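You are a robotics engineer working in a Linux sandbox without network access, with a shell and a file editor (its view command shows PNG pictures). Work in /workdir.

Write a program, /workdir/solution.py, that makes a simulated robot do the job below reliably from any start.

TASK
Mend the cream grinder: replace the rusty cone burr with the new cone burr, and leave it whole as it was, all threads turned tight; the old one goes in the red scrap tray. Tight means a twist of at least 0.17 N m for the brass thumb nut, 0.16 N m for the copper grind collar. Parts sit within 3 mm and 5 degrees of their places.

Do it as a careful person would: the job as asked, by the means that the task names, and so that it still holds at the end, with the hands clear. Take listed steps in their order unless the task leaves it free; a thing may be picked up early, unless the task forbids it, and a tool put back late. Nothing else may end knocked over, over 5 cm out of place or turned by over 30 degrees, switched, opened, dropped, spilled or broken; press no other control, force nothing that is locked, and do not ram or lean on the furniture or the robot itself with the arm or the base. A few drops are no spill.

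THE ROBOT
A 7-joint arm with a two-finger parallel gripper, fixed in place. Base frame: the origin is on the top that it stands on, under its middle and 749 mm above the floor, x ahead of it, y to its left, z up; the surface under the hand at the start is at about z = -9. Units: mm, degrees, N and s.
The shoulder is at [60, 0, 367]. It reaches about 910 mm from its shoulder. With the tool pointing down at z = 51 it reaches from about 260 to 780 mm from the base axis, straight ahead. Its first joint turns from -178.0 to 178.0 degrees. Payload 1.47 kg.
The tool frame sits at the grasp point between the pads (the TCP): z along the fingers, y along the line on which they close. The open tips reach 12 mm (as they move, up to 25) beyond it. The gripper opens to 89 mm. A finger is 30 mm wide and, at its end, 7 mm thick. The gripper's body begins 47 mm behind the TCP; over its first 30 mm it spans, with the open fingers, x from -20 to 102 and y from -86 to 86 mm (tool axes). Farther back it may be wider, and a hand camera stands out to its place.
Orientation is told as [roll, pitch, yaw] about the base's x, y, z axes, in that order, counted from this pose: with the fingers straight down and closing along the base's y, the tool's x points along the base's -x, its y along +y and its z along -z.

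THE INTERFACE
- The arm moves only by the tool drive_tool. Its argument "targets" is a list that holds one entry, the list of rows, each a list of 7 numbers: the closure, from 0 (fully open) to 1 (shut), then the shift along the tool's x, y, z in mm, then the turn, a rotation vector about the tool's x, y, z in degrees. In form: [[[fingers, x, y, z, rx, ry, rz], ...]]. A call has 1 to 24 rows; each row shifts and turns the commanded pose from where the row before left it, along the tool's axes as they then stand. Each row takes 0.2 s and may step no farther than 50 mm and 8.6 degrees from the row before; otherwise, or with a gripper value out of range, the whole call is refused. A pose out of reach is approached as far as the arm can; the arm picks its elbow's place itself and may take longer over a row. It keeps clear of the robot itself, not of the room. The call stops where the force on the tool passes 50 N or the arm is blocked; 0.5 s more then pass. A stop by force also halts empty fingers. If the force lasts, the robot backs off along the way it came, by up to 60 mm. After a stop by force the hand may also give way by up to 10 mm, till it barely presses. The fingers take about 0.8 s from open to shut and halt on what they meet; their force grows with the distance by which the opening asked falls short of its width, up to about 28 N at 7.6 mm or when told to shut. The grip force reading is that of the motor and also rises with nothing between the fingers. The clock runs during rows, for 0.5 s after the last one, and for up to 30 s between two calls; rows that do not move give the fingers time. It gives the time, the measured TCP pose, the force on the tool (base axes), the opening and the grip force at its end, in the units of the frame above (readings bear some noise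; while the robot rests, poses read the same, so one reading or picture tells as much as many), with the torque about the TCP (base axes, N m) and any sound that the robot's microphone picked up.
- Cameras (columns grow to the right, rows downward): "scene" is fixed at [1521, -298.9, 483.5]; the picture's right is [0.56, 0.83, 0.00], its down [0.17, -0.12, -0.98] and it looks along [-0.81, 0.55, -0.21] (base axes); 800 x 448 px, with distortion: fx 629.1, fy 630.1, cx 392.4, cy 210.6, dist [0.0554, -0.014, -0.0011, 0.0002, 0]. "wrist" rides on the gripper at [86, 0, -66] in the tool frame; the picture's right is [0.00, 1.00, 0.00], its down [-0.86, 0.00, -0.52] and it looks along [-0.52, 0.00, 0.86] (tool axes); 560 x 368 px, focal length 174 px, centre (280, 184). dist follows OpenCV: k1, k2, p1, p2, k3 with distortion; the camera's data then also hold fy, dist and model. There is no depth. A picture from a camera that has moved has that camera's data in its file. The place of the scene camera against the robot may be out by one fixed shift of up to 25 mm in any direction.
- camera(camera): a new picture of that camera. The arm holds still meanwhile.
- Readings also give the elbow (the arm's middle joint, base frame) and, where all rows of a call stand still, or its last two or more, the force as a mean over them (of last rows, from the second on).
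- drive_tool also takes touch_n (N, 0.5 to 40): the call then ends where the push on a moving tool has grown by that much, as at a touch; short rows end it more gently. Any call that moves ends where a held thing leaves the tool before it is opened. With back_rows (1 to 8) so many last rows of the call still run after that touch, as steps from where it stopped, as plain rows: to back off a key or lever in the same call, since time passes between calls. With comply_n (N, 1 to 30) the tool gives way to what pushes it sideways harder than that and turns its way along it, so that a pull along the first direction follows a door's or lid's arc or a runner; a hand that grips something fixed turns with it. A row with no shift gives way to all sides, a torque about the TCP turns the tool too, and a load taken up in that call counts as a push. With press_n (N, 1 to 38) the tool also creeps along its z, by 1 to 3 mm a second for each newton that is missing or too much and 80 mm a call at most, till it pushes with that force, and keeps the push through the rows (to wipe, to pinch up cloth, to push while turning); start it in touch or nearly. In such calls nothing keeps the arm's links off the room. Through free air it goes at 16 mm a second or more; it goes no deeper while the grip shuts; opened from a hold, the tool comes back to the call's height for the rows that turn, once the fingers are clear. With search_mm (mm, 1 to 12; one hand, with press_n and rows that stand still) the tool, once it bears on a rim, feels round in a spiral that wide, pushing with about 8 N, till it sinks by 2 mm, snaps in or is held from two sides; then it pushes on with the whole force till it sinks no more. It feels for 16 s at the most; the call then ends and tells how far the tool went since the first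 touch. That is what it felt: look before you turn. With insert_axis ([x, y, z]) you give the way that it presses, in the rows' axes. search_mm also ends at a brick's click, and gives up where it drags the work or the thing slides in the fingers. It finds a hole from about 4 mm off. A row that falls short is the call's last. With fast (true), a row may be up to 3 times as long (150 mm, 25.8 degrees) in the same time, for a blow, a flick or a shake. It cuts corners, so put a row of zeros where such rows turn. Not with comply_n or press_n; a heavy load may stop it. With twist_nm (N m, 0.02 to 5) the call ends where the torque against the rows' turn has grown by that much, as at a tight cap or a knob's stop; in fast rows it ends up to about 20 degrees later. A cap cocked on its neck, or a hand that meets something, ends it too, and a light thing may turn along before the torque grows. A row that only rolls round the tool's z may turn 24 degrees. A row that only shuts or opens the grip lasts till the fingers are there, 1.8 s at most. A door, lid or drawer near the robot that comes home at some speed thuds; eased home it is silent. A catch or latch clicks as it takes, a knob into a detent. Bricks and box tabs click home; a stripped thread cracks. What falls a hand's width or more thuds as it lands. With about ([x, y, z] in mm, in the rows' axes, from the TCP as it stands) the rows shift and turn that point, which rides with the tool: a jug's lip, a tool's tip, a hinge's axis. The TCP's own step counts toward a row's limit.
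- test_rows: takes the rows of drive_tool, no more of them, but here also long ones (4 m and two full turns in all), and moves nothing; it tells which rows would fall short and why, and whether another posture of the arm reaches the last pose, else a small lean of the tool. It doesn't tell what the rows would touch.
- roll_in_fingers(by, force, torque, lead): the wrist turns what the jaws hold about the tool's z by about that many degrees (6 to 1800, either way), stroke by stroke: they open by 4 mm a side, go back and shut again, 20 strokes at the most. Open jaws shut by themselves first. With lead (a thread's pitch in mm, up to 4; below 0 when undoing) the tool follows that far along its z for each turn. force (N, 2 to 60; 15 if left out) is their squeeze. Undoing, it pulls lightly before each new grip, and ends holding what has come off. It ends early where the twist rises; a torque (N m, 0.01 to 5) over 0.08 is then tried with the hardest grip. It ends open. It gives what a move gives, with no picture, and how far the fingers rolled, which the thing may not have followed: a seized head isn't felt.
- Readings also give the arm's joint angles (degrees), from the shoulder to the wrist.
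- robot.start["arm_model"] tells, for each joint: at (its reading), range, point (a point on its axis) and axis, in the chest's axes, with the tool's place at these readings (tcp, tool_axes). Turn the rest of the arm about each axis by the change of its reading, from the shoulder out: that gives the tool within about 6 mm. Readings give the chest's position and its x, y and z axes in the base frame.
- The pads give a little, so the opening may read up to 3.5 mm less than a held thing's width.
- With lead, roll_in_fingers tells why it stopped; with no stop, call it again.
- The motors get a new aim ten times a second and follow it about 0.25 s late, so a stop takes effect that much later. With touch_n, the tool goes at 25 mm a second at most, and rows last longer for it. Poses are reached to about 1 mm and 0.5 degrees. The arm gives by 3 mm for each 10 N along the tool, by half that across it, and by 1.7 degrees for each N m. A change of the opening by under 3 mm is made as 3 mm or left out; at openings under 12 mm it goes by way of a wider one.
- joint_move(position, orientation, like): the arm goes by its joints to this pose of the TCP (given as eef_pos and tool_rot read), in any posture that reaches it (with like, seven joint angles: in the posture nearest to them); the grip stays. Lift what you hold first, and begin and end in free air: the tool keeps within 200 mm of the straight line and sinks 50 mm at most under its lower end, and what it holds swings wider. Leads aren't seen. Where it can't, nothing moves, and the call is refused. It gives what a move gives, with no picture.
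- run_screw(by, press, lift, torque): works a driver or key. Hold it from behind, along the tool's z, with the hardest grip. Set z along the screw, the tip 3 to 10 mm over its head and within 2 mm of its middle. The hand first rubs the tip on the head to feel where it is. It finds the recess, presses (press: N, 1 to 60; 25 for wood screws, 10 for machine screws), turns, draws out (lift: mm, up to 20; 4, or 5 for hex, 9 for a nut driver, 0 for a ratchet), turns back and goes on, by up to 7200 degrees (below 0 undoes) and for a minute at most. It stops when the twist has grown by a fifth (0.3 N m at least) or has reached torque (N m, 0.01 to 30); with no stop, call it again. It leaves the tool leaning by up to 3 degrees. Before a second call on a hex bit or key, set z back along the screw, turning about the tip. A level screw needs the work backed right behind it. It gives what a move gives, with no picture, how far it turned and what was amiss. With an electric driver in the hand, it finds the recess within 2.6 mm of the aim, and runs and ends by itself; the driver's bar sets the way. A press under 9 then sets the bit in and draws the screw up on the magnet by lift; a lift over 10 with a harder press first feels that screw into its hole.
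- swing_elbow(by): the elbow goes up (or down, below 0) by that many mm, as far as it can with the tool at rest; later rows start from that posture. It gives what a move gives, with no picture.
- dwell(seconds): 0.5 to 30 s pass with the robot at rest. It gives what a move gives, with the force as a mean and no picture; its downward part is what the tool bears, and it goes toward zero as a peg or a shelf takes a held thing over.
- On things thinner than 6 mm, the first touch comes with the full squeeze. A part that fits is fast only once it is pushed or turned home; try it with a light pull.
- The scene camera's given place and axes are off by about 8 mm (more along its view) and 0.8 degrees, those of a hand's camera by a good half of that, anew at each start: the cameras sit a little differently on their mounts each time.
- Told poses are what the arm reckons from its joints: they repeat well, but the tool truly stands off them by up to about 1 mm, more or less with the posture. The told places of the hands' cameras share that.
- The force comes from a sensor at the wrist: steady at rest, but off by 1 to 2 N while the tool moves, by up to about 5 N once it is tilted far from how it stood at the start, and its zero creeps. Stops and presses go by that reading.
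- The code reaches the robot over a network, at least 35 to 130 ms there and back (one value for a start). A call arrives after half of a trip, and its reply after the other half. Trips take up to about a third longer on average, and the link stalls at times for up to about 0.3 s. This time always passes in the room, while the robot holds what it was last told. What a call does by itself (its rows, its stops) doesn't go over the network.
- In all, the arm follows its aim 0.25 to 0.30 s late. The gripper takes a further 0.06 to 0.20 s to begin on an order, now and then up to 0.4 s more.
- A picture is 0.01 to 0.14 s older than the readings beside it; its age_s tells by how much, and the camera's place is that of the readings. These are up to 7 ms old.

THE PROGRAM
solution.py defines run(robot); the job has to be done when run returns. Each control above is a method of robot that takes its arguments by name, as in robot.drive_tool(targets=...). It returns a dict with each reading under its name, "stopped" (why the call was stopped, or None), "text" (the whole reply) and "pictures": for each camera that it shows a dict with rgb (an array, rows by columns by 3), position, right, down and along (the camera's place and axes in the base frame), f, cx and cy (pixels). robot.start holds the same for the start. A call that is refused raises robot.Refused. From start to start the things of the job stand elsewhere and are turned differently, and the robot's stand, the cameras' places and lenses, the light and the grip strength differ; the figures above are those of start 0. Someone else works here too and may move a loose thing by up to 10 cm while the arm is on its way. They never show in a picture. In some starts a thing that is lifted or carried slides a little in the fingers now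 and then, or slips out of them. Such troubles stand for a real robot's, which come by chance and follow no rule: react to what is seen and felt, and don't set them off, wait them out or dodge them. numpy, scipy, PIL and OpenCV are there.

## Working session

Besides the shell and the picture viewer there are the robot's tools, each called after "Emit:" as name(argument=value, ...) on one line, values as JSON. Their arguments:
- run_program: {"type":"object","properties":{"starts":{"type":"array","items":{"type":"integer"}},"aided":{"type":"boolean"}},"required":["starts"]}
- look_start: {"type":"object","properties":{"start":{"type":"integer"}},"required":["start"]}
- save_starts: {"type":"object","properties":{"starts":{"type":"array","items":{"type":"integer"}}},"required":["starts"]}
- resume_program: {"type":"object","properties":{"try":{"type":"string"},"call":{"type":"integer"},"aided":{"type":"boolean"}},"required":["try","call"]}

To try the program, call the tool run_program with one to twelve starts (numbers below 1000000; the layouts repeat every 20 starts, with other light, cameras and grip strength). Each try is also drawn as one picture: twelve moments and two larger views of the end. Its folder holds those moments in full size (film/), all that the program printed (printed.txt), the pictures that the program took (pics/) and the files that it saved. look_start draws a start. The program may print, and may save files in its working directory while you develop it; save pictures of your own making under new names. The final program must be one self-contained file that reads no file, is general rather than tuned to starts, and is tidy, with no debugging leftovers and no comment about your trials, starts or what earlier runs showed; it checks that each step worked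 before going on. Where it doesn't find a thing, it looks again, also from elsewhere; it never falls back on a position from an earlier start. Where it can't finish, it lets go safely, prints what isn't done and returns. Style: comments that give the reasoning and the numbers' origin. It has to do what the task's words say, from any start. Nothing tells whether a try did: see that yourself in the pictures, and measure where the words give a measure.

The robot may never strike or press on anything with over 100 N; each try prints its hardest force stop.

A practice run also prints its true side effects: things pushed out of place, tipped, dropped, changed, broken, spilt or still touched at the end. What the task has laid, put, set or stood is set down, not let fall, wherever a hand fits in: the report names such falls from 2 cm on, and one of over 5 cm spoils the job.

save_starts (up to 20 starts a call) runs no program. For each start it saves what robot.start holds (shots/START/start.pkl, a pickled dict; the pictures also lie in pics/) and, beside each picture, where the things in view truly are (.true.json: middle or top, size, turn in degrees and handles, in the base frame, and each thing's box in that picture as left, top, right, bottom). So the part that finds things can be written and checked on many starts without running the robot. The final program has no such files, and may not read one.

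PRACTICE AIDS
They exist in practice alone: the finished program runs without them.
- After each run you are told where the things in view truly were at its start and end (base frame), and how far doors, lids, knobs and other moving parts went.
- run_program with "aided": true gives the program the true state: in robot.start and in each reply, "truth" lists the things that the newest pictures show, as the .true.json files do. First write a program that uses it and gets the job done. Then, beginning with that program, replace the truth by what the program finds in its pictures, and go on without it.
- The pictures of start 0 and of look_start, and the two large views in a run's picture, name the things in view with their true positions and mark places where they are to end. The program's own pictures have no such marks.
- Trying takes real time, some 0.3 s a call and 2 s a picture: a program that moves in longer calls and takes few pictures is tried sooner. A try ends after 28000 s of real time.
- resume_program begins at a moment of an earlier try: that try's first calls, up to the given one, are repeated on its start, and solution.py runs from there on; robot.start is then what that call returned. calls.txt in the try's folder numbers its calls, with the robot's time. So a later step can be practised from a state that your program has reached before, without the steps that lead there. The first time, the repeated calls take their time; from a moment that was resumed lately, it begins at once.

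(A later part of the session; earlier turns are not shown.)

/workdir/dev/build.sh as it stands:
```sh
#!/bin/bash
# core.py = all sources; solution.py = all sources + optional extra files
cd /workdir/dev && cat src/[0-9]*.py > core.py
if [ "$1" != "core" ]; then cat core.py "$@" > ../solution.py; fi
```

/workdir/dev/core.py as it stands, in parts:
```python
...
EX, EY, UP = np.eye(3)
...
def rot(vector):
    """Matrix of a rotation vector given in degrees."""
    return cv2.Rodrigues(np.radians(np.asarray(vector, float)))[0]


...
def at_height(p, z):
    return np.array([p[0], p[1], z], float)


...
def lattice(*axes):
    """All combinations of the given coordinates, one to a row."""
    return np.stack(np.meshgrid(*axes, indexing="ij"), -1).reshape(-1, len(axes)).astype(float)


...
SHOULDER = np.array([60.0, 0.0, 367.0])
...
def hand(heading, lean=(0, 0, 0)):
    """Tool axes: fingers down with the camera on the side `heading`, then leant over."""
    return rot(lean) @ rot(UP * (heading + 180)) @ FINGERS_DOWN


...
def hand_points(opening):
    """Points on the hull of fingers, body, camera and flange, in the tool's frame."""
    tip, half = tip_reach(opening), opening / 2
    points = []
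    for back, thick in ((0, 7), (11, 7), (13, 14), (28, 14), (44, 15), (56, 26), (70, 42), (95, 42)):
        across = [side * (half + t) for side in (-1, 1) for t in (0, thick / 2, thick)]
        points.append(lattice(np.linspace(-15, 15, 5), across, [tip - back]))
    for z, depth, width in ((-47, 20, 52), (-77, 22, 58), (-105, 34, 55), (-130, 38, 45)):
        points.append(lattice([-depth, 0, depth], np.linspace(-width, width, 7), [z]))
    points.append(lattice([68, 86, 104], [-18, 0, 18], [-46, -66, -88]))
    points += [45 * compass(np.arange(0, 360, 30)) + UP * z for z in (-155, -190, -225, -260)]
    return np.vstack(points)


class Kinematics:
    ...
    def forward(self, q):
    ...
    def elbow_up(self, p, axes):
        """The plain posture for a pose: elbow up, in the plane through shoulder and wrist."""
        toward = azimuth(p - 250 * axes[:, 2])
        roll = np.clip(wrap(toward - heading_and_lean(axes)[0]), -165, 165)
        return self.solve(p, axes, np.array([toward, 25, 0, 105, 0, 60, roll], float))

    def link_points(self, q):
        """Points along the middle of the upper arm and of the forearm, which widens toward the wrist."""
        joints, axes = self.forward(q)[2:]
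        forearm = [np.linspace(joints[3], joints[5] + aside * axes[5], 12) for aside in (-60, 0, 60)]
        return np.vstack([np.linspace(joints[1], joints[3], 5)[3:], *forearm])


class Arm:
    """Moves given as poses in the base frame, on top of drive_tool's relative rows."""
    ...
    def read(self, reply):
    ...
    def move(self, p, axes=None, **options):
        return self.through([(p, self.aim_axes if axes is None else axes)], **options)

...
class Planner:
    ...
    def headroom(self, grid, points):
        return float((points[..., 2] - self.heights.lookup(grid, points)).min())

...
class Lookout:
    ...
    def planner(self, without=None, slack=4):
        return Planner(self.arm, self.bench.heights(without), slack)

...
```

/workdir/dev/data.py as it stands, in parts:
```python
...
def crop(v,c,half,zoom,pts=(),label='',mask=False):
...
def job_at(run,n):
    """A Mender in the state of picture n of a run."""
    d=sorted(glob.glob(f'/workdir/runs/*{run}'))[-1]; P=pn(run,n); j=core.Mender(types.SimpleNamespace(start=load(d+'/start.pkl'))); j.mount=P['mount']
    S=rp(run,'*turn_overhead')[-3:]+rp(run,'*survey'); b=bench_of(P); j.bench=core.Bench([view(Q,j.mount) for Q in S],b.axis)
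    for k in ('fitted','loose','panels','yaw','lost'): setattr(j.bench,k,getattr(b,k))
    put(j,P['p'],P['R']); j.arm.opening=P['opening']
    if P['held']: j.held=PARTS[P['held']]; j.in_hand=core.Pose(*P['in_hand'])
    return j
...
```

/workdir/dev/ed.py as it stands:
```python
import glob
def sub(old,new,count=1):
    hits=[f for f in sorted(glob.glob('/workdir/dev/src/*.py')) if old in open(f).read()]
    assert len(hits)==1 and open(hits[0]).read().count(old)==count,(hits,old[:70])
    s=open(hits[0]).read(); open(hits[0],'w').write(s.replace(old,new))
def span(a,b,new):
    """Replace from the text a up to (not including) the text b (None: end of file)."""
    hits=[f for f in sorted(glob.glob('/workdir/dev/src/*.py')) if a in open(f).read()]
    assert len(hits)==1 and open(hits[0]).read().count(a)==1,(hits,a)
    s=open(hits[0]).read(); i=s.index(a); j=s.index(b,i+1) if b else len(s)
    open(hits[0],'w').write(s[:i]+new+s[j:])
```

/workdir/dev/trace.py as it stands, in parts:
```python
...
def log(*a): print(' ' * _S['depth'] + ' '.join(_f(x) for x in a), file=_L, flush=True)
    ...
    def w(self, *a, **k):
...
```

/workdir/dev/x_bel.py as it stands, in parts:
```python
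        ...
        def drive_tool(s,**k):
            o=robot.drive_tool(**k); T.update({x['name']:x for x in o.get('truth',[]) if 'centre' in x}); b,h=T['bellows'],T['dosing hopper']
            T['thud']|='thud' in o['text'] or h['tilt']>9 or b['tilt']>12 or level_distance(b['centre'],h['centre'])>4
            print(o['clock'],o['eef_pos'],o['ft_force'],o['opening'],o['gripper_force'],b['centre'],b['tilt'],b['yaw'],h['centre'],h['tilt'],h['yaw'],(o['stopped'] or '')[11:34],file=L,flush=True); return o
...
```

View /workdir/v/s.png

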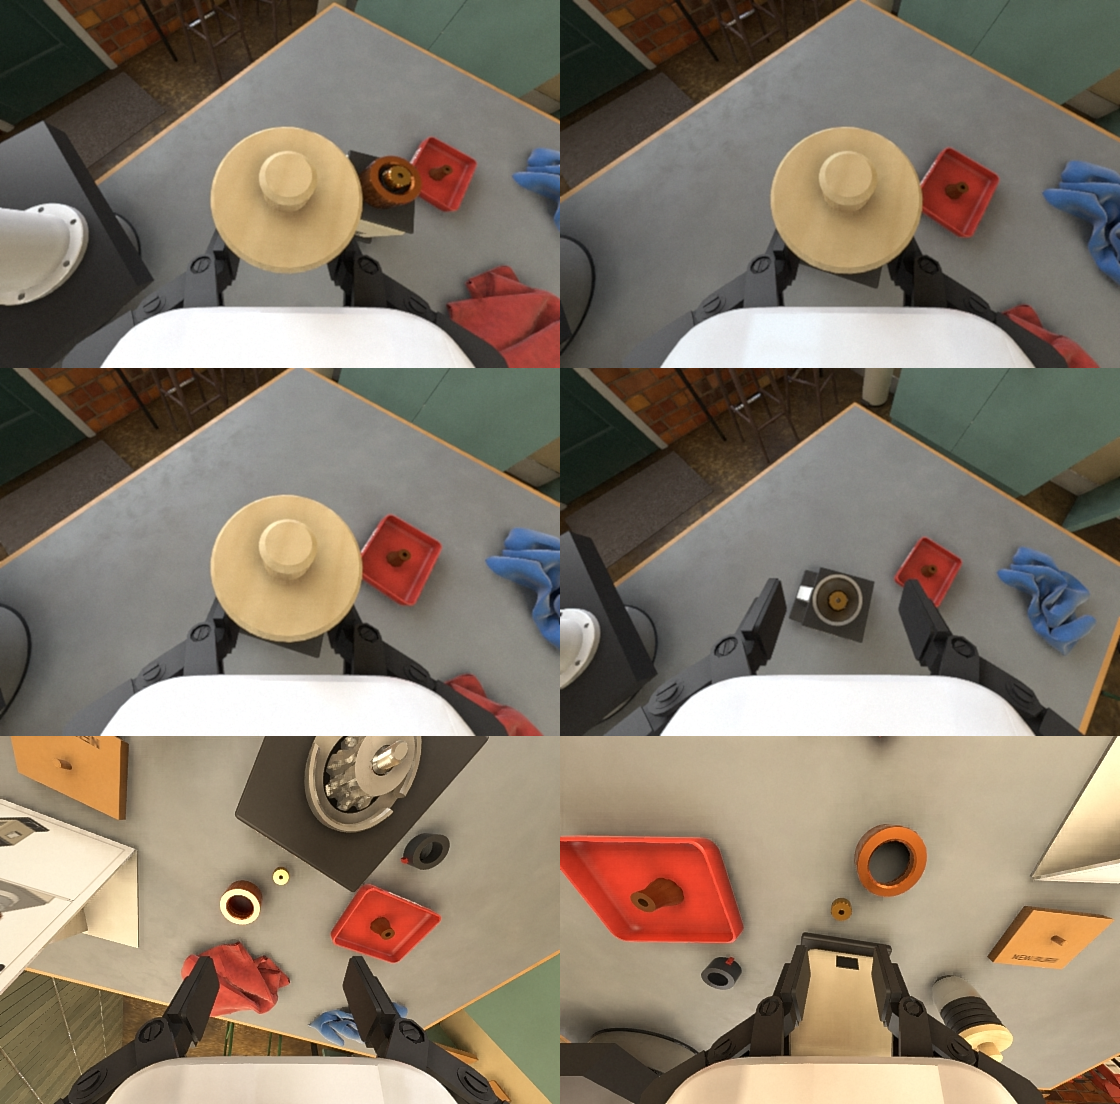

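```bash
cd /workdir/dev; cat > x_probe.py <<'E'


def run(robot):
    arm = Arm(robot)
    from PIL import Image
    def probe(p, heading):
        arm.move(at_height(arm.aim, 130), pace=10); arm.move(at_height(p, 130), hand(heading), pace=10, rest=2)
        a = robot.dwell(seconds=0.5)
        free = arm.move(at_height(p, 40), pace=3, touch_n=8)
        b = robot.drive_tool(targets=[[[arm.closure, 0, 0, 0, 0, 0, 0]] * 5], **({} if free else dict(press_n=12)))
        arm.read(b); arm.aim = arm.p
        F = np.array(b['ft_force']) - a['ft_force']; T = np.array(b['torque']) - a['torque']
        r = np.cross(F, T) / max(F @ F, 1) * 1000
        print(p, heading, 'free' if free else 'hit', np.round(arm.p, 1), np.round(F, 1), np.round(T, 2), 'lever in tool', np.round(r @ arm.axes))
    for p, h in (((436, 381), 90), ((436, 381), 80), ((437, 387), 80), ((438, 393), 80), ((439, 399), 80), ((441, 409), 80), ((434, 371), 80), ((432, 361), 80)):
        probe(np.array([*p, 0.]), h)
        if p == (436, 381) and h == 90: robot.camera(camera='scene')
E
./build.sh x_probe.py; sed -n '296,302p' ../runs/070_start72/calls.txt | cut -c1-150; grep -n '>set_down\|>park\|>take_loose nut\|=fit_upright' ../runs/070_start72/log.txt | head -30 | cut -c1-150
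```

```text
296 600.8 s drive_tool
297 600.8 s test_rows
298 602.0 s drive_tool
299 602.1 s camera
300 605.3 s drive_tool
301 606.9 s drive_tool
302 608.3 s drive_tool
56:   >set_down [589.9 87.1 27.8] H(-81.7 l14.8,2.2)
78:   >set_down [592.4 50.1 40.6] H(96.3 l59.6,6.6)
105:   =fit_upright -> (P([433.5 279.2 139.0] t0.0@0), 0.46) 
113: >park
119:  >set_down [602.6 231.5 29.7] H(105.0 l48.3,13.0)
134:   =fit_upright -> (P([433.4 279.2 139.0] t0.0@0), 0.69) 
170: >park
175:  >set_down [477.7 437.4 30.6] H(46.3 l0.0,-0.0)
187:   =fit_upright -> (P([433.8 279.0 139.0] t0.0@0), 0.48) 
196: >park
201:  >set_down [267.4 281.1 32.7] H(53.6 l0.0,-0.0)
214:   =fit_upright -> (P([433.4 279.2 139.0] t0.0@0), 0.58) 
283: >park
288:  >set_down [380.9 442.5 24.3] H(54.0 l0.0,-0.0)
302:   =fit_upright -> (P([433.7 279.5 139.0] t0.0@0), 0.59) 
314: >set_down [246.7 402.4 46.0] H(65.1 l0.0,-0.0)
340:  =fit_upright -> (P([592.7 51.4 -2.9] t0.0@0), 0.65) 
352:    =fit_upright -> (P([433.3 279.1 139.0] t0.0@0), 0.71) 
361:  =fit_upright -> (P([433.7 279.5 139.0] t0.0@0), 0.52) 
369: >take_loose nut
372:  =fit_upright -> (P([394.4 448.4 -3.0] t0.0@0), 0.04) 
390: >take_loose nut
414: >take_loose nut
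419:  =fit_upright -> (P([436.0 381.3 -3.2] t0.0@0), 0.81) 
446: >take_loose nut
451:  =fit_upright -> (P([435.9 381.6 -2.9] t0.0@0), 0.77) 
478: >take_loose nut
483:  =fit_upright -> (P([436.1 381.2 -3.1] t0.0@0), 0.79) 
```

Emit:
resume_program(try="070_start72", call=298, aided=true)

```text
start 72: the program ran to its end; ended at 706 s after 48 calls; force stops 1, the hardest at 82 N; side effects: burr body is still touched; picture: runs/071_start72/film.png
truly, at the start (base frame, mm): cream grinder middle [430.0, 261.0, 88.0], turned -10.0 degrees; new cone burr middle [611.0, 287.0, 9.0], turned -76.0 degrees; dosing hopper middle [433.0, 279.0, 187.0], turned -10.0 degrees; bellows middle [433.0, 279.0, 223.0], turned -10.0 degrees; bellows lid middle [433.0, 279.0, 251.0], turned -10.0 degrees; copper grind collar middle [433.0, 279.0, 157.0], turned -10.0 degrees; red scrap tray top [247.0, 402.0, 1.0], turned -1.0 degrees; red scrap tray middle [247.0, 402.0, 9.0], turned -1.0 degrees
truly, at the end (base frame, mm): cream grinder middle [430.0, 261.0, 88.0], turned -10.0 degrees; new cone burr middle [433.0, 280.0, 154.0], turned -76.0 degrees; ring burr middle [267.0, 282.0, 8.0], turned 54.0 degrees; dosing hopper middle [598.0, 251.0, 19.0], turned -22.0 degrees; bellows middle [598.0, 251.0, 55.0], turned -22.0 degrees; bellows lid middle [598.0, 251.0, 83.0], turned -22.0 degrees; brass thumb nut middle [436.0, 381.0, 3.0], turned -49.0 degrees; copper grind collar middle [478.0, 438.0, 14.0], turned -101.0 degrees; rusty cone burr middle [247.0, 402.0, 16.0], turned 18.0 degrees; red scrap tray top [247.0, 402.0, 1.0], turned -1.0 degrees; red scrap tray middle [247.0, 402.0, 9.0], turned -1.0 degrees; spare part card middle [693.0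, 339.0, 9.0], turned -7.0 degrees; red t-shirt middle [458.0, 635.0, 19.0], its own corners (two of the hem, then the upper outer ends) [[477.0, 583.0, 0.0], [453.0, 639.0, -2.0], [523.0, 662.0, -2.0], [340.0, 602.0, -2.0]], the middle of its top edge [428.0, 683.0, -1.0], 22% lying open; blue napkin middle [127.0, 667.0, 14.0], its own corners [[39.0, 582.0, -3.0], [130.0, 559.0, -3.0], [151.0, 767.0, -3.0], [55.0, 658.0, 21.0]], 25% lying open; grinder leaflet middle [849.0, 505.0, 129.0], turned -2.0 degrees
[436. 381.   0.] 90 hit [437.3 381.   55. ] [-3.6 -5.4 12.9] [-0.15 -0.08 -0.07] lever in tool [-10.   7.   3.]
[436. 381.   0.] 80 hit [435.9 381.2  54.9] [-2.8 -4.2 10.6] [-0.16  0.06 -0.03] lever in tool [-13.  -1.   6.]
[437. 387.   0.] 80 hit [436.6 387.   48.8] [-2.8 -4.1 10.8] [-0.21  0.07 -0.07] lever in tool [-18.  -0.   8.]
[438. 393.   0.] 80 free [436.9 393.3  34.7] [ 0.1  0.  -0.2] [0.   0.   0.01] lever in tool [-1.  0. -0.]
[439. 399.   0.] 80 free [439.3 398.4  39.8] [0.2 0.1 0. ] [-0.01  0.03  0.  ] lever in tool [ 0. -0. -7.]
[441. 409.   0.] 80 hit [446.3 409.1  51.8] [ 2.3 -3.2 10.2] [-0.01 -0.32 -0.07] lever in tool [ 6. 29.  7.]
[434. 371.   0.] 80 hit [429.7 371.8  55.1] [-3.1 -3.4 12.1] [-0.17  0.03 -0.05] lever in tool [-13.   1.   4.]
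[432. 361.   0.] 80 hit [430.9 361.5  55. ] [-1.8  0.7  6.2] [-0.22 -0.02 -0.03] lever in tool [-33.   8.  -4.]
```

```bash
cd /workdir/dev; ls ../runs/071_start72/pics ../runs/071_start72/film | head -30; python3 - <<'E'
from PIL import Image; import glob
im=Image.open(sorted(glob.glob('../runs/071_start72/film/*.png'))[-1]); print(im.size)
E
```

```text
../runs/071_start72/film:
00_0s.png
01_24s.png
02_79s.png
03_107s.png
04_135s.png
05_176s.png
06_232s.png
07_288s.png
08_360s.png
09_444s.png
10_611s.png
11_706s.png

../runs/071_start72/pics:
349_scene.json
349_scene.png
(640, 400)
```

View /workdir/runs/071_start72/film.png

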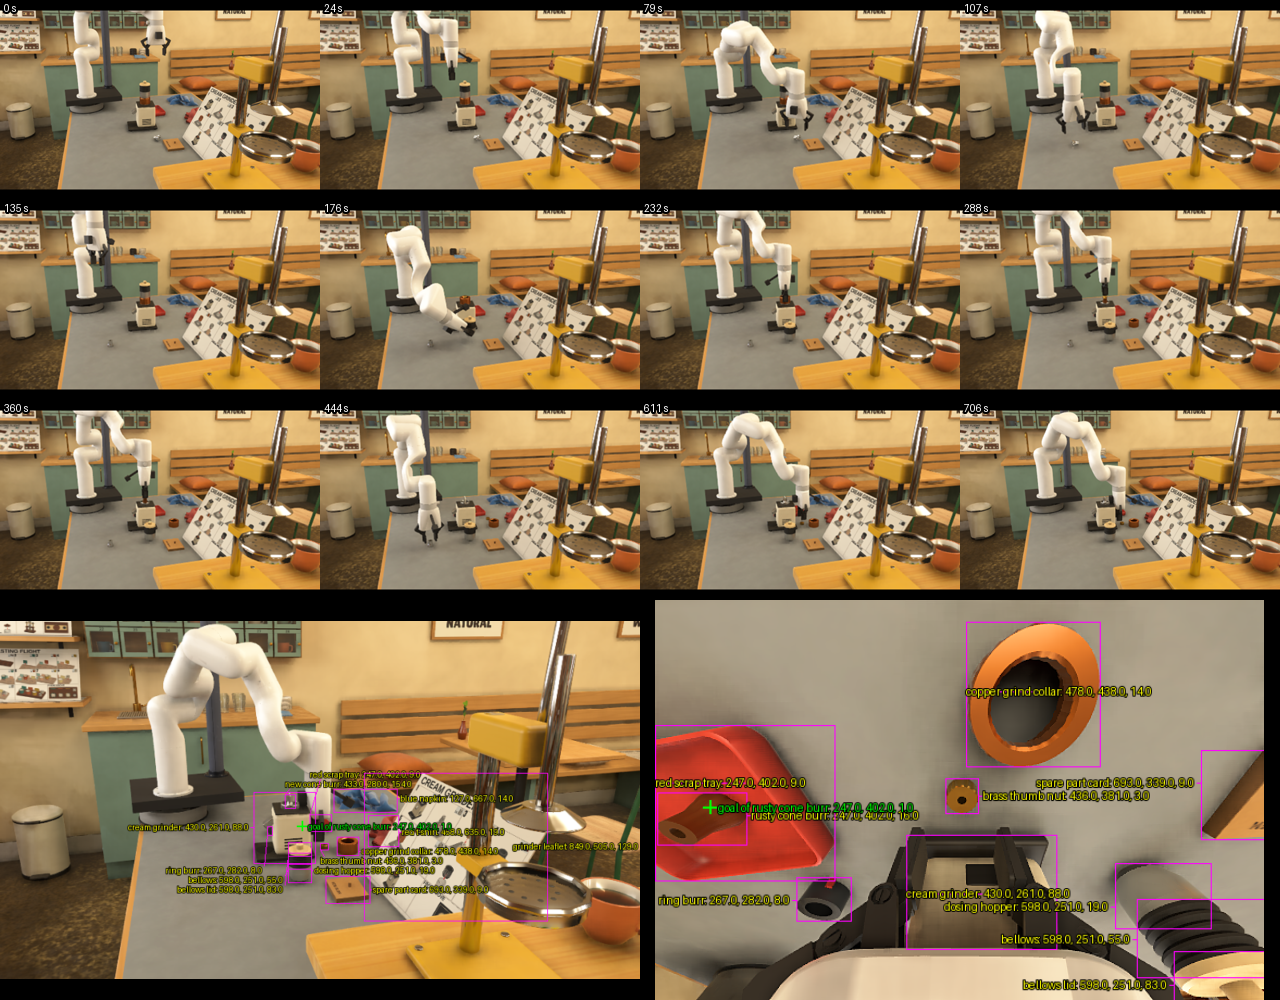

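```bash
cd /workdir/dev; python3 - <<'E'
from PIL import Image; import glob, numpy as np
a=Image.open('../runs/071_start72/pics/349_scene.png').convert('RGB').crop((320,130,460,300)).resize((560,680),Image.BICUBIC)
b=Image.open('../runs/071_start72/film/08_360s.png').convert('RGB').crop((235,70,347,206)).resize((560,680),Image.BICUBIC)
Image.fromarray(np.hstack([a,b])).save('/workdir/v/s.png')
E
```

```text
(no output)
```

View /workdir/v/s.png

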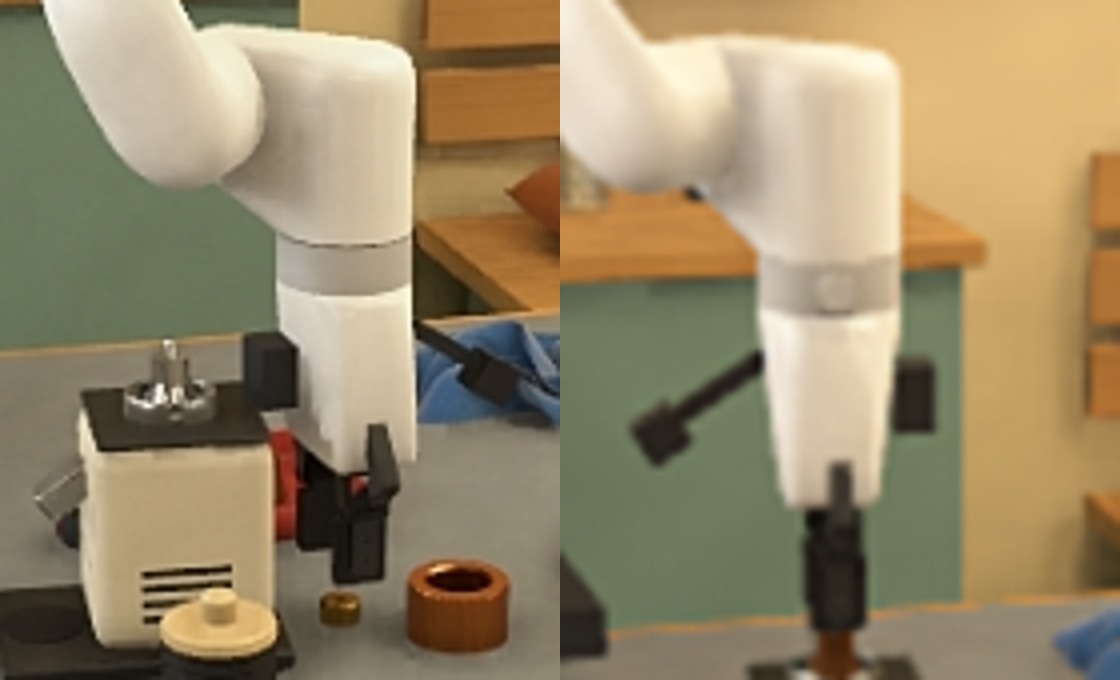

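```bash
cd /workdir/dev; python3 - <<'E'
from ed import *
sub('''    points.append(lattice([68, 86, 104], [-18, 0, 18], [-46, -66, -88]))
''','''    points.append(lattice([68, 86, 104], [-18, 0, 18], [-46, -66, -88]))  # the camera,
    points.append(lattice([-61, -45], [-20, 0, 20], [-82, -122]))         # and the box on the other side
''')
E
cat > x_probe.py <<'E'


def run(robot):
    arm = Arm(robot); arm.closure = 1.0
    def show(tag, o):
        T = {t['name']: t for t in o['truth'] if 'centre' in t}
        print(tag, round(o['clock'], 1), o['eef_pos'], o['ft_force'], o['torque'], o['opening'], [(T[k]['centre'], T[k]['tilt']) for k in ('dosing hopper', 'bellows', 'bellows lid', 'cream grinder') if k in T], [l for l in o['text'].split('\n') if 'heard' in l])
    show('start', robot.start)
    show('open', robot.drive_tool(targets=[[[1 - 82 / 89, 0, 0, 0, 0, 0, 0]] * 4]))
E
./build.sh x_probe.py; sed -n '380,387p' ../runs/070_start74/calls.txt; grep -l 'o81.9  heard: thud\|o8[12]\.[0-9]  heard: thud' ../runs/*/log.txt
```

```text
380 772.3 s camera
381 773.9 s drive_tool
382 774.7 s drive_tool
383 776.2 s drive_tool
384 776.2 s camera
385 778.2 s drive_tool
386 780.2 s drive_tool
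387 780.2 s camera
../runs/018_start14/log.txt
../runs/070_start74/log.txt
```

Emit:
resume_program(try="070_start74", call=384, aided=true)

```text
start 74: the program ran to its end; ended at 778 s after 1 calls; force stops 0; side effects: none; picture: runs/072_start74/film.png
truly, at the start (base frame, mm): cream grinder middle [446.0, -235.0, 91.0], turned -148.0 degrees; new cone burr middle [159.0, -406.0, 12.0], turned -49.0 degrees; dosing hopper middle [456.0, -251.0, 191.0], turned -148.0 degrees; bellows middle [456.0, -251.0, 226.0], turned -148.0 degrees; bellows lid middle [456.0, -251.0, 255.0], turned -148.0 degrees; copper grind collar middle [456.0, -251.0, 160.0], turned -148.0 degrees
truly, at the end (base frame, mm): cream grinder middle [446.0, -235.0, 91.0], turned -148.0 degrees; dosing hopper middle [457.0, -251.0, 191.0], turned -148.0 degrees; bellows middle [457.0, -251.0, 226.0], turned -148.0 degrees; bellows lid middle [457.0, -251.0, 255.0], turned -148.0 degrees; copper grind collar middle [456.0, -251.0, 160.0], turned -104.0 degrees; rusty cone burr middle [664.0, -341.0, 19.0], turned -143.0 degrees; red scrap tray top [663.0, -339.0, 4.0], turned -169.0 degrees; red scrap tray middle [663.0, -339.0, 13.0], turned -169.0 degrees; spare part card middle [203.0, -344.0, 12.0], turned 156.0 degrees; red t-shirt middle [489.0, -597.0, 22.0], its own corners (two of the hem, then the upper outer ends) [[461.0, -549.0, 3.0], [495.0, -600.0, 2.0], [430.0, -635.0, 1.0], [599.0, -542.0, 2.0]], the middle of its top edge [528.0, -638.0, 2.0], 22% lying open; grinder leaflet middle [118.0, -553.0, 133.0], turned -169.0 degrees
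start 776.2 [443.9, -265.5, 201.5] [0.0, 0.3, 0.0] [0.04, 0.01, -0.01] 57.7 [([457.0, -251.0, 191.0], 0), ([457.0, -251.0, 226.0], 0), ([457.0, -251.0, 255.0], 0), ([446.0, -235.0, 91.0], 0)] []
open 778.1 [443.8, -265.5, 201.4] [0.3, 0.3, -0.5] [0.01, 0.01, 0.0] 81.9 [([457.0, -251.0, 191.0], 0), ([457.0, -251.0, 226.0], 0), ([457.0, -251.0, 255.0], 0), ([446.0, -235.0, 91.0], 0)] []
```

```bash
cd /workdir/runs; grep -n -B8 -A3 'o8[12]\.[0-9]  heard: thud' 018_start14/log.txt | cut -c1-220 | head -40; echo; echo coax on pile:; grep -l '>coax pile' */log.txt | wc -l; grep -l '>insert pile' */log.txt | wc -l;  grep -c '>coax pile' 0[5-7]*/log.txt | grep -v ':0'
```

```text
731-   #443 t1031 24r d[-1.5 0.1 37.2] rz0 touch_n=3.00 | [501.7 144.8 241.0] H(18.3 l-0.1,-0.1) F [0.2 0.8 -0.7] T0.02 o53.5 row 3: touch true[500.0, 145.0, 222.0] tilt8  
732-  #444 pic 78 insert
733-  =sight_held P([0.2 0.0 43.0] t179.9@180) -2.25 0.37
734-  >coax bellows 1
735-   #445 t1035 3r d[0.0 0.0 0.0] rz0 press_n=7 search_mm=3 | [501.8 145.1 227.1] H(18.3 l-0.0,0.1) F [-0.3 0.0 3.8] T0.02 o53.5 row 3: it sank and bears again, or is held from two sides the tool went since the first t
736-   #446 t1036 24r d[0.1 0.0 37.2] rz0 touch_n=3.00 | [501.7 145.0 227.1] H(18.3 l0.1,0.1) F [-0.3 -0.1 0.5] T0.02 o53.5 row 3: touch true[499.0, 144.0, 218.0] tilt0  
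737-  #447 pic 79 insert
738-  =sight_held P([0.2 0.0 40.8] t179.9@180) -11.75 0.36
739: #448 t1039 4r d[0.0 0.0 0.0] rz0 | [502.3 145.9 228.5] H(18.3 l0.1,-0.1) F [0.0 0.3 0.1] T0.03 o81.6  heard: thud, thud, thud   
740- #449 t1040 4r d[-0.1 0.0 -51.8] rz0 | [502.6 145.9 280.6] H(18.3 l0.2,-0.2) F [-0.1 0.2 -0.1] T0.02 o81.6    
741- #450 pic 80 fit
742-  =fit_upright -> (P([506.0 148.9 133.9] t0.0@0), 0.00) 

coax on pile:
39
129
053_start79/log.txt:1
053_start93/log.txt:1
054_start90/log.txt:1
059_start80/log.txt:1
059_start86/log.txt:1
059_start90/log.txt:1
059_start96/log.txt:1
068_start5029/log.txt:1
068_start5074/log.txt:3
070_start60/log.txt:2
070_start74/log.txt:1
```

```bash
cd /workdir/runs; for r in 79 60; do n=$(grep -n '!!' 070_start$r/log.txt | head -1 | cut -d: -f1); sed -n "$((n-16)),$((n+8))p" 070_start$r/log.txt | cut -c1-230; grep -n '!!\|>shift\|>set_down\|=resting' 070_start$r/log.txt | cut -c1-120 | head -20; done
```

```text
    #78 t168 16r d[1.4 -21.0 -0.1] rz115 | [591.6 123.7 79.0] H(-103.4 l-0.1,0.1) F [0.2 0.2 0.4] T0.01 o88.9    
    #79 pic 19 examine
    =resting_places new -> ((0.44, P([588.3 125.5 10.1] t99.6@-94)), (0.26, P([595.7 123.5 10.0] t100.5@-111)), (0.22, P([588.5 87.9 12.9] t106.4@95)), (0.21, P([577.0 123.9 11.2] t101.8@-71)) ..12) 
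  >find new
  >shift new
   #81 t172 3r d[32.6 -0.4 18.7] rz-9 | [585.8 92.2 58.8] H(-94.2 l9.7,-0.8) F [-0.4 0.0 -0.1] T0.00 o37.4    
   #82 t174 6r d[4.8 -0.0 28.5] rz0 touch_n=4.00 | [585.9 91.9 29.6] H(-94.2 l9.6,-0.8) F [0.0 0.1 0.2] T0.01 o37.4    
   #83 t175 4r d[0.7 0.0 6.0] rz0 touch_n=3.00 | [585.6 92.6 24.1] H(-94.1 l9.6,-0.8) F [0.2 0.3 0.5] T0.02 o37.4    
    #84 t177 4r d[0.0 0.0 0.0] rz0 | [585.4 92.1 24.0] H(-94.2 l9.6,-0.8) F [-0.1 -0.1 0.6] T0.01 o20.3    
   =shut_on P([-30.2 0.0 19.3] t90.0@-0) None 27.80
   #85 t178 3r d[-4.3 -0.0 -25.3] rz0 | [585.7 92.8 49.4] H(-94.2 l9.7,-0.8) F [0.1 -0.1 -0.4] T0.01 o20.3  true[587.0, 112.0, 33.0] tilt99  
   >set_down [578.8 118.2 39.0] H(-17.6 l-18.2,-57.2)
    >right_elbow [578.8 118.2 67.0] H(-17.6 l-18.2,-57.2)
     #86 t184 24r d[-23.4 124.2 -318.1] rz-3 | [461.4 90.4 369.0] H(-91.5 l0.7,0.3) F [0.3 0.1 -0.9] T0.00 o20.3  true[462.0, 107.0, 350.0] tilt89  
     #87 t186 3r d[0.8 11.2 -26.1] rz-0 | [450.4 89.7 394.6] H(-91.5 l0.0,-0.0) F [0.0 0.2 -0.7] T0.00 o20.3  true[451.0, 106.0, 375.0] tilt89  
     #88 t188 1r d[0.0 0.0 0.0] rz0 | [449.7 89.1 395.5] H(-17.5 l-18.0,-57.1) F [-0.4 0.0 -0.8] T0.03 o19.9  true[458.0, 87.0, 371.0] tilt27  
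   !!set_down OutOfReach('there is no clear way to set the new cone burr down')
>fetch new
 >park
  >holds_askew
  #90 t194 24r d[-184.5 -286.3 -156.8] rz6 | [352.9 448.5 313.4] H(-29.3 l-29.3,-52.5) F [-0.4 0.0 -0.9] T0.02 o19.9  true[361.0, 444.0, 289.0] tilt26  
  #91 t198 18r d[-237.4 -21.7 59.1] rz1 | [306.2 500.9 77.9] H(-31.1 l-31.0,-51.4) F [-0.3 0.0 -0.8] T0.02 o19.9  true[313.0, 496.0, 53.0] tilt27  
  #92 pic 20 park
  >set_down [339.6 480.2 38.7] H(-31.1 l-31.0,-51.4)
   #94 t199 4r d[9.7 0.2 40.3] rz-0 | [340.6 479.8 66.0] H(-31.1 l-31.0,-51.4) F [-0.4 0.0 -0.8] T0.03 o19.9  true[348.0, 475.0, 41.0] tilt27  
40:   =resting_places new -> ((0.39, P([560.9 517.6 9.3] t98.2@135)), (0.39, P([561.1 517.8 9.3] t98.7@136)), (0.37, P([
48:    =resting_places new -> ((0.46, P([559.9 516.8 9.6] t99.0@133)), (0.46, P([560.1 516.9 9.7] t99.1@134)), (0.31, P(
49:  >shift new
56:   >set_down [580.5 114.0 29.1] H(12.4 l0.0,-0.0)
70:    =resting_places new -> ((0.44, P([590.0 102.5 10.4] t100.2@103)), (0.24, P([583.4 102.2 9.7] t99.4@89)), (0.20, P
72:  >shift new
80:   >set_down [586.5 94.1 27.7] H(86.7 l0.0,-0.0)
93:    =resting_places new -> ((0.44, P([588.3 125.5 10.1] t99.6@-94)), (0.26, P([595.7 123.5 10.0] t100.5@-111)), (0.22
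95:  >shift new
102:   >set_down [578.8 118.2 39.0] H(-17.6 l-18.2,-57.2)
107:   !!set_down OutOfReach('there is no clear way to set the new cone burr down')
114:  >set_down [339.6 480.2 38.7] H(-31.1 l-31.0,-51.4)
122:  >shift new
132:   >set_down [68.0 412.8 37.6] H(74.2 l-28.9,8.2)
145:    =resting_places new -> ((0.59, P([63.9 395.1 -4.7] t2.0@149)), (0.19, P([63.8 401.2 -4.9] t3.3@11)), (0.19, P([6
168:  >set_down [358.3 114.5 27.2] H(104.5 l48.4,12.5)
224:  >set_down [575.6 331.7 29.0] H(32.8 l0.0,-0.0)
249:  >set_down [347.2 475.3 30.4] H(58.9 l0.0,-0.0)
335:  >set_down [455.4 475.5 22.7] H(50.3 l0.0,-0.0)
361: >set_down [199.5 465.2 43.6] H(73.3 l0.0,-0.0)
    #63 pic 14 examine
    #65 t130 16r d[1.3 21.2 0.2] rz-115 | [570.7 110.9 79.3] H(12.2 l0.0,-0.1) F [0.0 -0.1 0.4] T0.00 o88.8    
    #66 pic 15 examine
    #68 t134 16r d[1.2 21.1 0.0] rz-115 | [594.1 101.5 79.6] H(127.0 l-0.2,0.1) F [0.0 -0.3 0.3] T-0.01 o88.8    
    #69 pic 16 examine
    =resting_places new -> ((0.43, P([588.4 99.3 11.5] t99.4@103)), (0.29, P([583.7 99.1 11.6] t99.9@92)), (0.22, P([597.1 104.7 13.1] t105.3@124)), (0.19, P([585.9 130.6 9.9] t91.8@-94)) ..12) 
  >find new
  >shift new
   #71 t139 5r d[33.6 2.4 16.7] rz24 | [581.1 131.6 60.4] H(103.1 l-9.2,-2.3) F [-0.1 -0.3 0.4] T0.00 o37.5    
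   #72 t140 6r d[4.8 -0.1 28.5] rz0 touch_n=4.00 | [581.3 131.6 31.2] H(103.2 l-9.2,-2.3) F [-0.4 -0.5 0.5] T0.01 o37.5    
   #73 t142 4r d[1.1 -0.4 5.9] rz0 touch_n=3.00 | [580.6 131.4 25.5] H(103.2 l-9.2,-2.3) F [0.0 -0.3 0.4] T0.00 o37.5    
    #74 t144 4r d[0.0 0.0 0.0] rz0 | [580.6 131.4 25.5] H(103.2 l-9.2,-2.3) F [-0.1 -0.2 0.6] T-0.01 o21.3    
   =shut_on P([-30.3 0.0 19.2] t90.1@0) None 27.70
   #75 t145 3r d[-4.2 0.0 -25.1] rz0 | [580.1 131.7 50.8] H(103.2 l-9.1,-2.2) F [-0.2 -0.2 -0.7] T-0.01 o21.3  true[584.0, 114.0, 34.0] tilt100  
   >set_down [576.7 104.5 40.3] H(-19.1 l-19.6,-56.7)
    #77 t150 22r d[-33.0 13.7 -27.4] rz104 | [576.2 104.2 79.2] H(-18.8 l-19.3,-56.8) F [-0.8 0.0 0.5] T0.02 o19.2 row 22: the arm was blocked (hand on something outside) true[584.0, 101.0, 52.0] tilt23  q[-16, 82, 51, 118, 30, -9
   !!set_down OutOfReach('there is no clear way to set the new cone burr down')
>fetch new
 >park
  >holds_askew
  #79 t156 24r d[139.6 -76.1 -263.9] rz3 | [455.8 233.7 330.9] H(-25.3 l-25.2,-54.3) F [-0.9 -0.4 0.3] T0.10 o19.2  true[463.0, 230.0, 304.0] tilt23  
  #80 t161 24r d[-270.5 49.7 -119.7] rz5 | [221.9 311.1 156.5] H(-35.5 l-34.7,-48.7) F [-0.9 -0.5 0.3] T0.10 o19.2  true[229.0, 306.0, 130.0] tilt23  
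  #81 t163 5r d[-67.2 -0.0 38.8] rz-0 | [221.5 311.3 79.1] H(-35.6 l-34.8,-48.6) F [-0.9 -0.4 0.4] T0.10 o19.2  true[228.0, 306.0, 53.0] tilt23  
  #82 pic 17 park
  >set_down [253.9 286.8 40.1] H(-35.5 l-34.9,-48.8)
40:   =resting_places new -> ((0.34, P([526.1 448.9 10.7] t96.4@-162)), (0.20, P([634.6 395.6 12.2] t101.4@175)), (0.17,
48:    =resting_places new -> ((0.44, P([526.0 448.8 11.5] t99.3@-163)), (0.30, P([524.4 455.3 13.5] t104.5@-160)), (0.2
49:  >shift new
64:   >set_down [588.7 97.4 30.2] H(-77.8 l9.8,2.1)
78:    =resting_places new -> ((0.43, P([588.4 99.3 11.5] t99.4@103)), (0.29, P([583.7 99.1 11.6] t99.9@92)), (0.22, P([
80:  >shift new
87:   >set_down [576.7 104.5 40.3] H(-19.1 l-19.6,-56.7)
89:   !!set_down OutOfReach('there is no clear way to set the new cone burr down')
97:  >set_down [253.9 286.8 40.1] H(-35.5 l-34.9,-48.8)
105:  >shift new
115:   >set_down [252.7 499.2 38.9] H(9.8 l-5.1,29.6)
127:    =resting_places new -> ((0.62, P([232.6 495.4 -3.1] t0.5@118)), (0.19, P([232.5 495.5 26.6] t178.8@65)), (0.16, 
152:  >set_down [598.1 292.9 29.4] H(110.4 l46.9,17.4)
208:  >set_down [261.1 281.5 30.4] H(54.5 l0.0,-0.0)
237:  >set_down [375.0 473.3 33.0] H(56.4 l0.0,-0.0)
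323:  >set_down [350.8 149.4 23.9] H(27.2 l0.0,-0.0)
349: >set_down [135.1 396.7 44.6] H(79.3 l0.0,-0.0)
365:  =resting_places rusty -> ((0.79, P([135.3 396.4 0.8] t0.2@147)), (0.28, P([146.1 389.5 16.2] t100.4@160)), (0.26, 
684:  =resting_places rusty -> ((0.80, P([135.4 396.4 1.0] t0.4@121)), (0.27, P([145.3 387.3 17.3] t100.9@161)), (0.19, 
```

```bash
cd /workdir/dev; ./build.sh core; grep -n '#7[5-9] ' ../runs/070_start60/log.txt | cut -c100-330; grep -c 'something outside' ../runs/0[4-7]*/log.txt | grep -v ':0'; python3 - <<'E'
from core import *; from data import *
j=job_at('070_start60',16); c=j.arm.chain
print(c.low,c.high, j.bench.axis, j.bench.yaw)
l=[l for l in open('../runs/070_start60/log.txt') if '#77 ' in l][0]; q=np.array(eval(l[l.index('q[')+1:]),float)
p,R,pts,ax=c.forward(q); print(q,p); print(pts); print(ax[5])
R0=hand(-19.1,np.array([-19.6,-56.7,0]))
for z in (68,40):
    q0=c.elbow_up(np.array([576.7,104.5,z]),R0); print(q0); print(c.forward(q0)[2][3:])
P=j.planner(); print(P.headroom(P.for_links,c.link_points(q)),P.headroom(P.for_links,c.link_points(q0)))
E
```

```text
 T-0.01 o21.3  true[584.0, 114.0, 34.0] tilt100  
0 0.5] T0.02 o19.2 row 22: the arm was blocked (hand on something outside) true[584.0, 101.0, 52.0] tilt23  q[-16, 82, 51, 118, 30, -94, -41]
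4 0.3] T0.10 o19.2  true[463.0, 230.0, 304.0] tilt23  
../runs/054_start80/log.txt:1
../runs/070_start60/log.txt:1
../runs/070_start74/log.txt:3
[-175. -116. -175.   -3. -175.  -95. -175.] [175. 118. 175. 181. 175. 178. 175.] [421.17 315.58  -3.3 ] 14.166666666666664
[-16.  82.  51. 118.  30. -94. -41.] [580.87 100.83  80.42]
[[ 59.9    0.   367.1 ]
 [ 59.9    0.   367.1 ]
 [338.89 -79.94 407.91]
 [354.53 -41.98 375.21]
 [367.62 228.09 151.17]
 [367.62 228.09 151.17]
 [457.23 143.56 153.41]]
[0.55 0.6  0.58]
[ 94.25  96.98 -68.59 135.93 -23.76 -31.52 125.32]
[[ 87.18 291.38 312.49]
 [375.2  108.47 229.45]
 [375.2  108.47 229.45]
 [454.08 146.87 142.96]]
[ 93.26  98.36 -63.83 133.78 -15.59 -29.92 120.54]
[[ 90.59 288.79 301.59]
 [371.53 106.06 196.76]
 [371.53 106.06 196.76]
 [454.04 146.85 114.86]]
-79.63515094405656 155.2980271053083
```

```bash
cd /workdir/dev; grep 'something outside' ../runs/054_start80/log.txt ../runs/070_start74/log.txt | cut -c1-300; python3 - <<'E'
from core import *; from data import *
j=job_at('070_start60',16); c=j.arm.chain
for z in (40,200):
  for lean in (0,30,45,60):
    print('z',z,'lean',lean)
    for r in (330,400,470,540,620,700):
        row=[]
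        for side in (0,30,60,80,100,120,135) if lean else (0,60,135):
          for sg in (1,-1) if lean else (1,):
            R=hand(side)@rot(EY*lean*sg); p=at_height(SHOULDER+r*EX,z); w=p-247*R[:,2]-SHOULDER
            q=c.elbow_up(p,R) if np.linalg.norm(w)>=260 and np.linalg.norm(w[:2])>=225 else None
            row.append('    --   ' if q is None else f'{q[2]:4.0f}/{q[5]:<4.0f}')
        print(' ',r,''.join(row[::2]),'|',''.join(row[1::2]))
E
```

```text
../runs/054_start80/log.txt:    #104 t238 5r d[13.2 0.1 18.8] rz0 touch_n=4.00 | [260.7 502.9 43.2] H(-20.2 l12.6,32.9) F [0.2 0.0 -1.4] T0.01 o19.1 row 5: the arm was blocked (forearm on something outside) true[246.0, 509.0, 20.0] tilt16  
../runs/070_start74/log.txt:  #951 t2423 4r d[30.5 9.0 -13.8] rz23 | [-159.8 -655.4 168.3] H(-156.7 l-11.6,1.6) F [-0.1 1.2 -0.6] T0.08 o89.3 row 4: the arm was blocked (hand on something outside)   
../runs/070_start74/log.txt:  #1201 t3169 4r d[30.3 8.3 -13.0] rz23 | [-160.4 -656.2 169.5] H(-157.2 l-11.8,2.1) F [-0.6 0.6 -0.3] T0.11 o89.3 row 4: the arm was blocked (hand on something outside)   
../runs/070_start74/log.txt:  #1451 t3916 4r d[30.0 8.2 -12.9] rz23 | [-160.0 -655.3 169.4] H(-156.8 l-11.6,1.9) F [-0.8 1.9 -0.1] T0.10 o89.3 row 4: the arm was blocked (hand on something outside)   
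z 40 lean 0
  330    0/4      0/4    |    0/4   
  400    0/12     0/12   |    0/12  
  470    0/20     0/20   |    0/20  
  540    0/28     0/28   |    0/28  
  620    0/39     0/39   |    0/39  
  700    0/56     0/56   |    0/56  
z 40 lean 30
  330     --       --     38/12    26/21    17/30    11/38     8/43   |    0/50    -5/47   -11/38   -17/30   -26/21   -38/12   -31/14  
  400    0/-44   57/-34   42/6     25/23    16/35    11/44     8/50   |    0/58    -5/54   -11/44   -16/35   -25/23   -42/6    -64/-25 
  470    0/-34   47/-23   34/10    22/27    15/40    10/51     7/58   |    0/67    -4/63   -10/51   -15/40   -22/27   -34/10   -48/-9  
  540    0/-24   37/-13   27/15    19/32    13/47     8/60     6/68   |    0/80    -4/74    -8/60   -13/47   -19/32   -27/15   -36/0   
  620    0/-13   26/-2    21/23    15/41    11/58     8/75      --    |     --       --     -8/75   -11/58   -15/41   -21/23   -26/10  
  700    0/-1    18/10    17/35    13/55      --       --       --    |     --       --       --       --    -13/55   -17/35   -19/21  
z 40 lean 45
  330     --       --       --     22/37    16/46    11/55     8/61   |    0/70    -5/66   -11/55   -16/46   -22/37   -29/30   -28/32  
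  400    0/-73   62/-45   34/25    24/37    16/50    11/61     7/69   |    0/79    -4/75   -11/61   -16/50   -24/37   -34/25   -39/20  
  470    0/-61   62/-37   37/21    23/39    16/55    10/69     7/78   |    0/92    -4/85   -10/69   -16/55   -23/39   -37/21   -54/1   
  540    0/-50   59/-29   35/21    22/42    15/61     9/79     7/91   |     --       --     -9/79   -15/61   -22/42   -35/21   -56/-5  
  620    0/-38   52/-18   31/26    20/49    14/72      --       --    |     --       --       --    -14/72   -20/49   -31/26   -45/4   
  700    0/-25   43/-6    26/34    18/62      --       --       --    |     --       --       --       --    -18/62   -26/34   -35/14  
z 40 lean 60
  330     --       --       --     20/51    14/61    10/72     7/79   |    0/89    -4/84   -10/72   -14/61   -20/51   -24/45   -24/46  
  400     --       --       --     22/51    15/65    10/78     7/88   |    0/102   -5/95   -10/78   -15/65   -22/51   -29/41   -31/40  
  470    0/-84     --     33/37    23/53    16/70    11/86     8/99   |     --     -6/111  -11/86   -16/70   -23/53   -33/37   -39/30  
  540    0/-72   64/-30   35/34    23/55    16/76    12/100     --    |     --       --    -12/100  -16/76   -23/55   -35/34   -49/16  
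  620    0/-60   66/-23   35/35    23/60      --       --       --    |     --       --       --       --    -23/60   -35/35   -53/10  
  700    0/-47   64/-14   32/40      --       --       --       --    |     --       --       --       --       --    -32/40   -48/15  
z 200 lean 0
  330   -0/39    -0/39   |   -0/39  
  400   -0/40    -0/40   |   -0/40  
  470    0/43    -0/43   |   -0/43  
  540    0/48     0/48   |    0/48  
  620    0/56     0/56   |    0/56  
  700    0/71     0/71   |    0/71  
z 200 lean 30
  330     --       --      8/39    10/50     9/57     7/64     6/68   |   -0/73    -4/71    -7/64    -9/57   -10/50    -8/39    -4/29  
  400    0/-8    -4/14    12/37    12/48    11/57     8/65     6/71   |    0/78    -4/75    -8/65   -11/57   -12/48   -12/37    -9/27  
  470   -0/-6    13/15    15/36    14/48    11/59     8/69     6/76   |    0/85    -4/81    -8/69   -11/59   -14/48   -15/36   -15/26  
  540    0/-2    21/14    16/36    13/50    10/63     7/75     5/83   |    0/96    -3/90    -7/75   -10/63   -13/50   -16/36   -18/25  
  620    0/5     18/17    15/40    12/56     8/72     7/88     6/103  |     --       --     -7/88    -8/72   -12/56   -15/40   -17/28  
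  700    0/14    13/24    12/48    10/66      --       --       --    |     --       --       --       --    -10/66   -12/48   -13/35  
z 200 lean 45
  330     --       --     11/52    12/61    11/69    10/76     7/81   |    0/89    -4/86   -10/76   -11/69   -12/61   -11/52      --   
  400     --      6/26    15/47    15/58    13/69    10/79     7/86   |    0/96    -4/91   -10/79   -13/69   -15/58   -15/47   -13/38  
  470   -0/-35   18/23    19/44    17/57    13/71     9/84     7/92   |    0/106   -5/100   -9/84   -13/71   -17/57   -19/44   -19/34  
  540   -0/-29   36/14    23/41    17/57    13/74     9/91     7/103  |     --     -5/116   -9/91   -13/74   -17/57   -23/41   -27/28  
  620    0/-21   48/2     23/40    17/61    12/82      --       --    |     --       --       --    -12/82   -17/61   -23/40   -30/24  
  700    0/-12   34/7     21/44    16/69      --       --       --    |     --       --       --       --    -16/69   -21/44   -26/26  
z 200 lean 60
  330     --       --     14/65    15/72    13/80     9/89     7/95   |    0/105   -4/100   -9/89   -13/80   -15/72   -14/65      --   
  400     --       --     17/60    17/69    14/80    10/92     7/101  |    0/114   -5/108  -10/92   -14/80   -17/69   -17/60   -15/54  
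  470     --     18/41    22/55    19/67    14/82    10/97     8/109  |    0/133   -6/120  -10/97   -14/82   -19/67   -22/55   -21/48  
  540   -0/-57   30/32    26/50    20/67    15/85    11/106     --    |     --       --    -11/106  -15/85   -20/67   -26/50   -28/40  
  620   -0/-47   49/15    28/46    20/68    16/93      --       --    |     --       --       --    -16/93   -20/68   -28/46   -36/31  
  700    0/-37   67/-8    27/47    20/75      --       --       --    |     --       --       --       --    -20/75   -27/47   -38/26  
```

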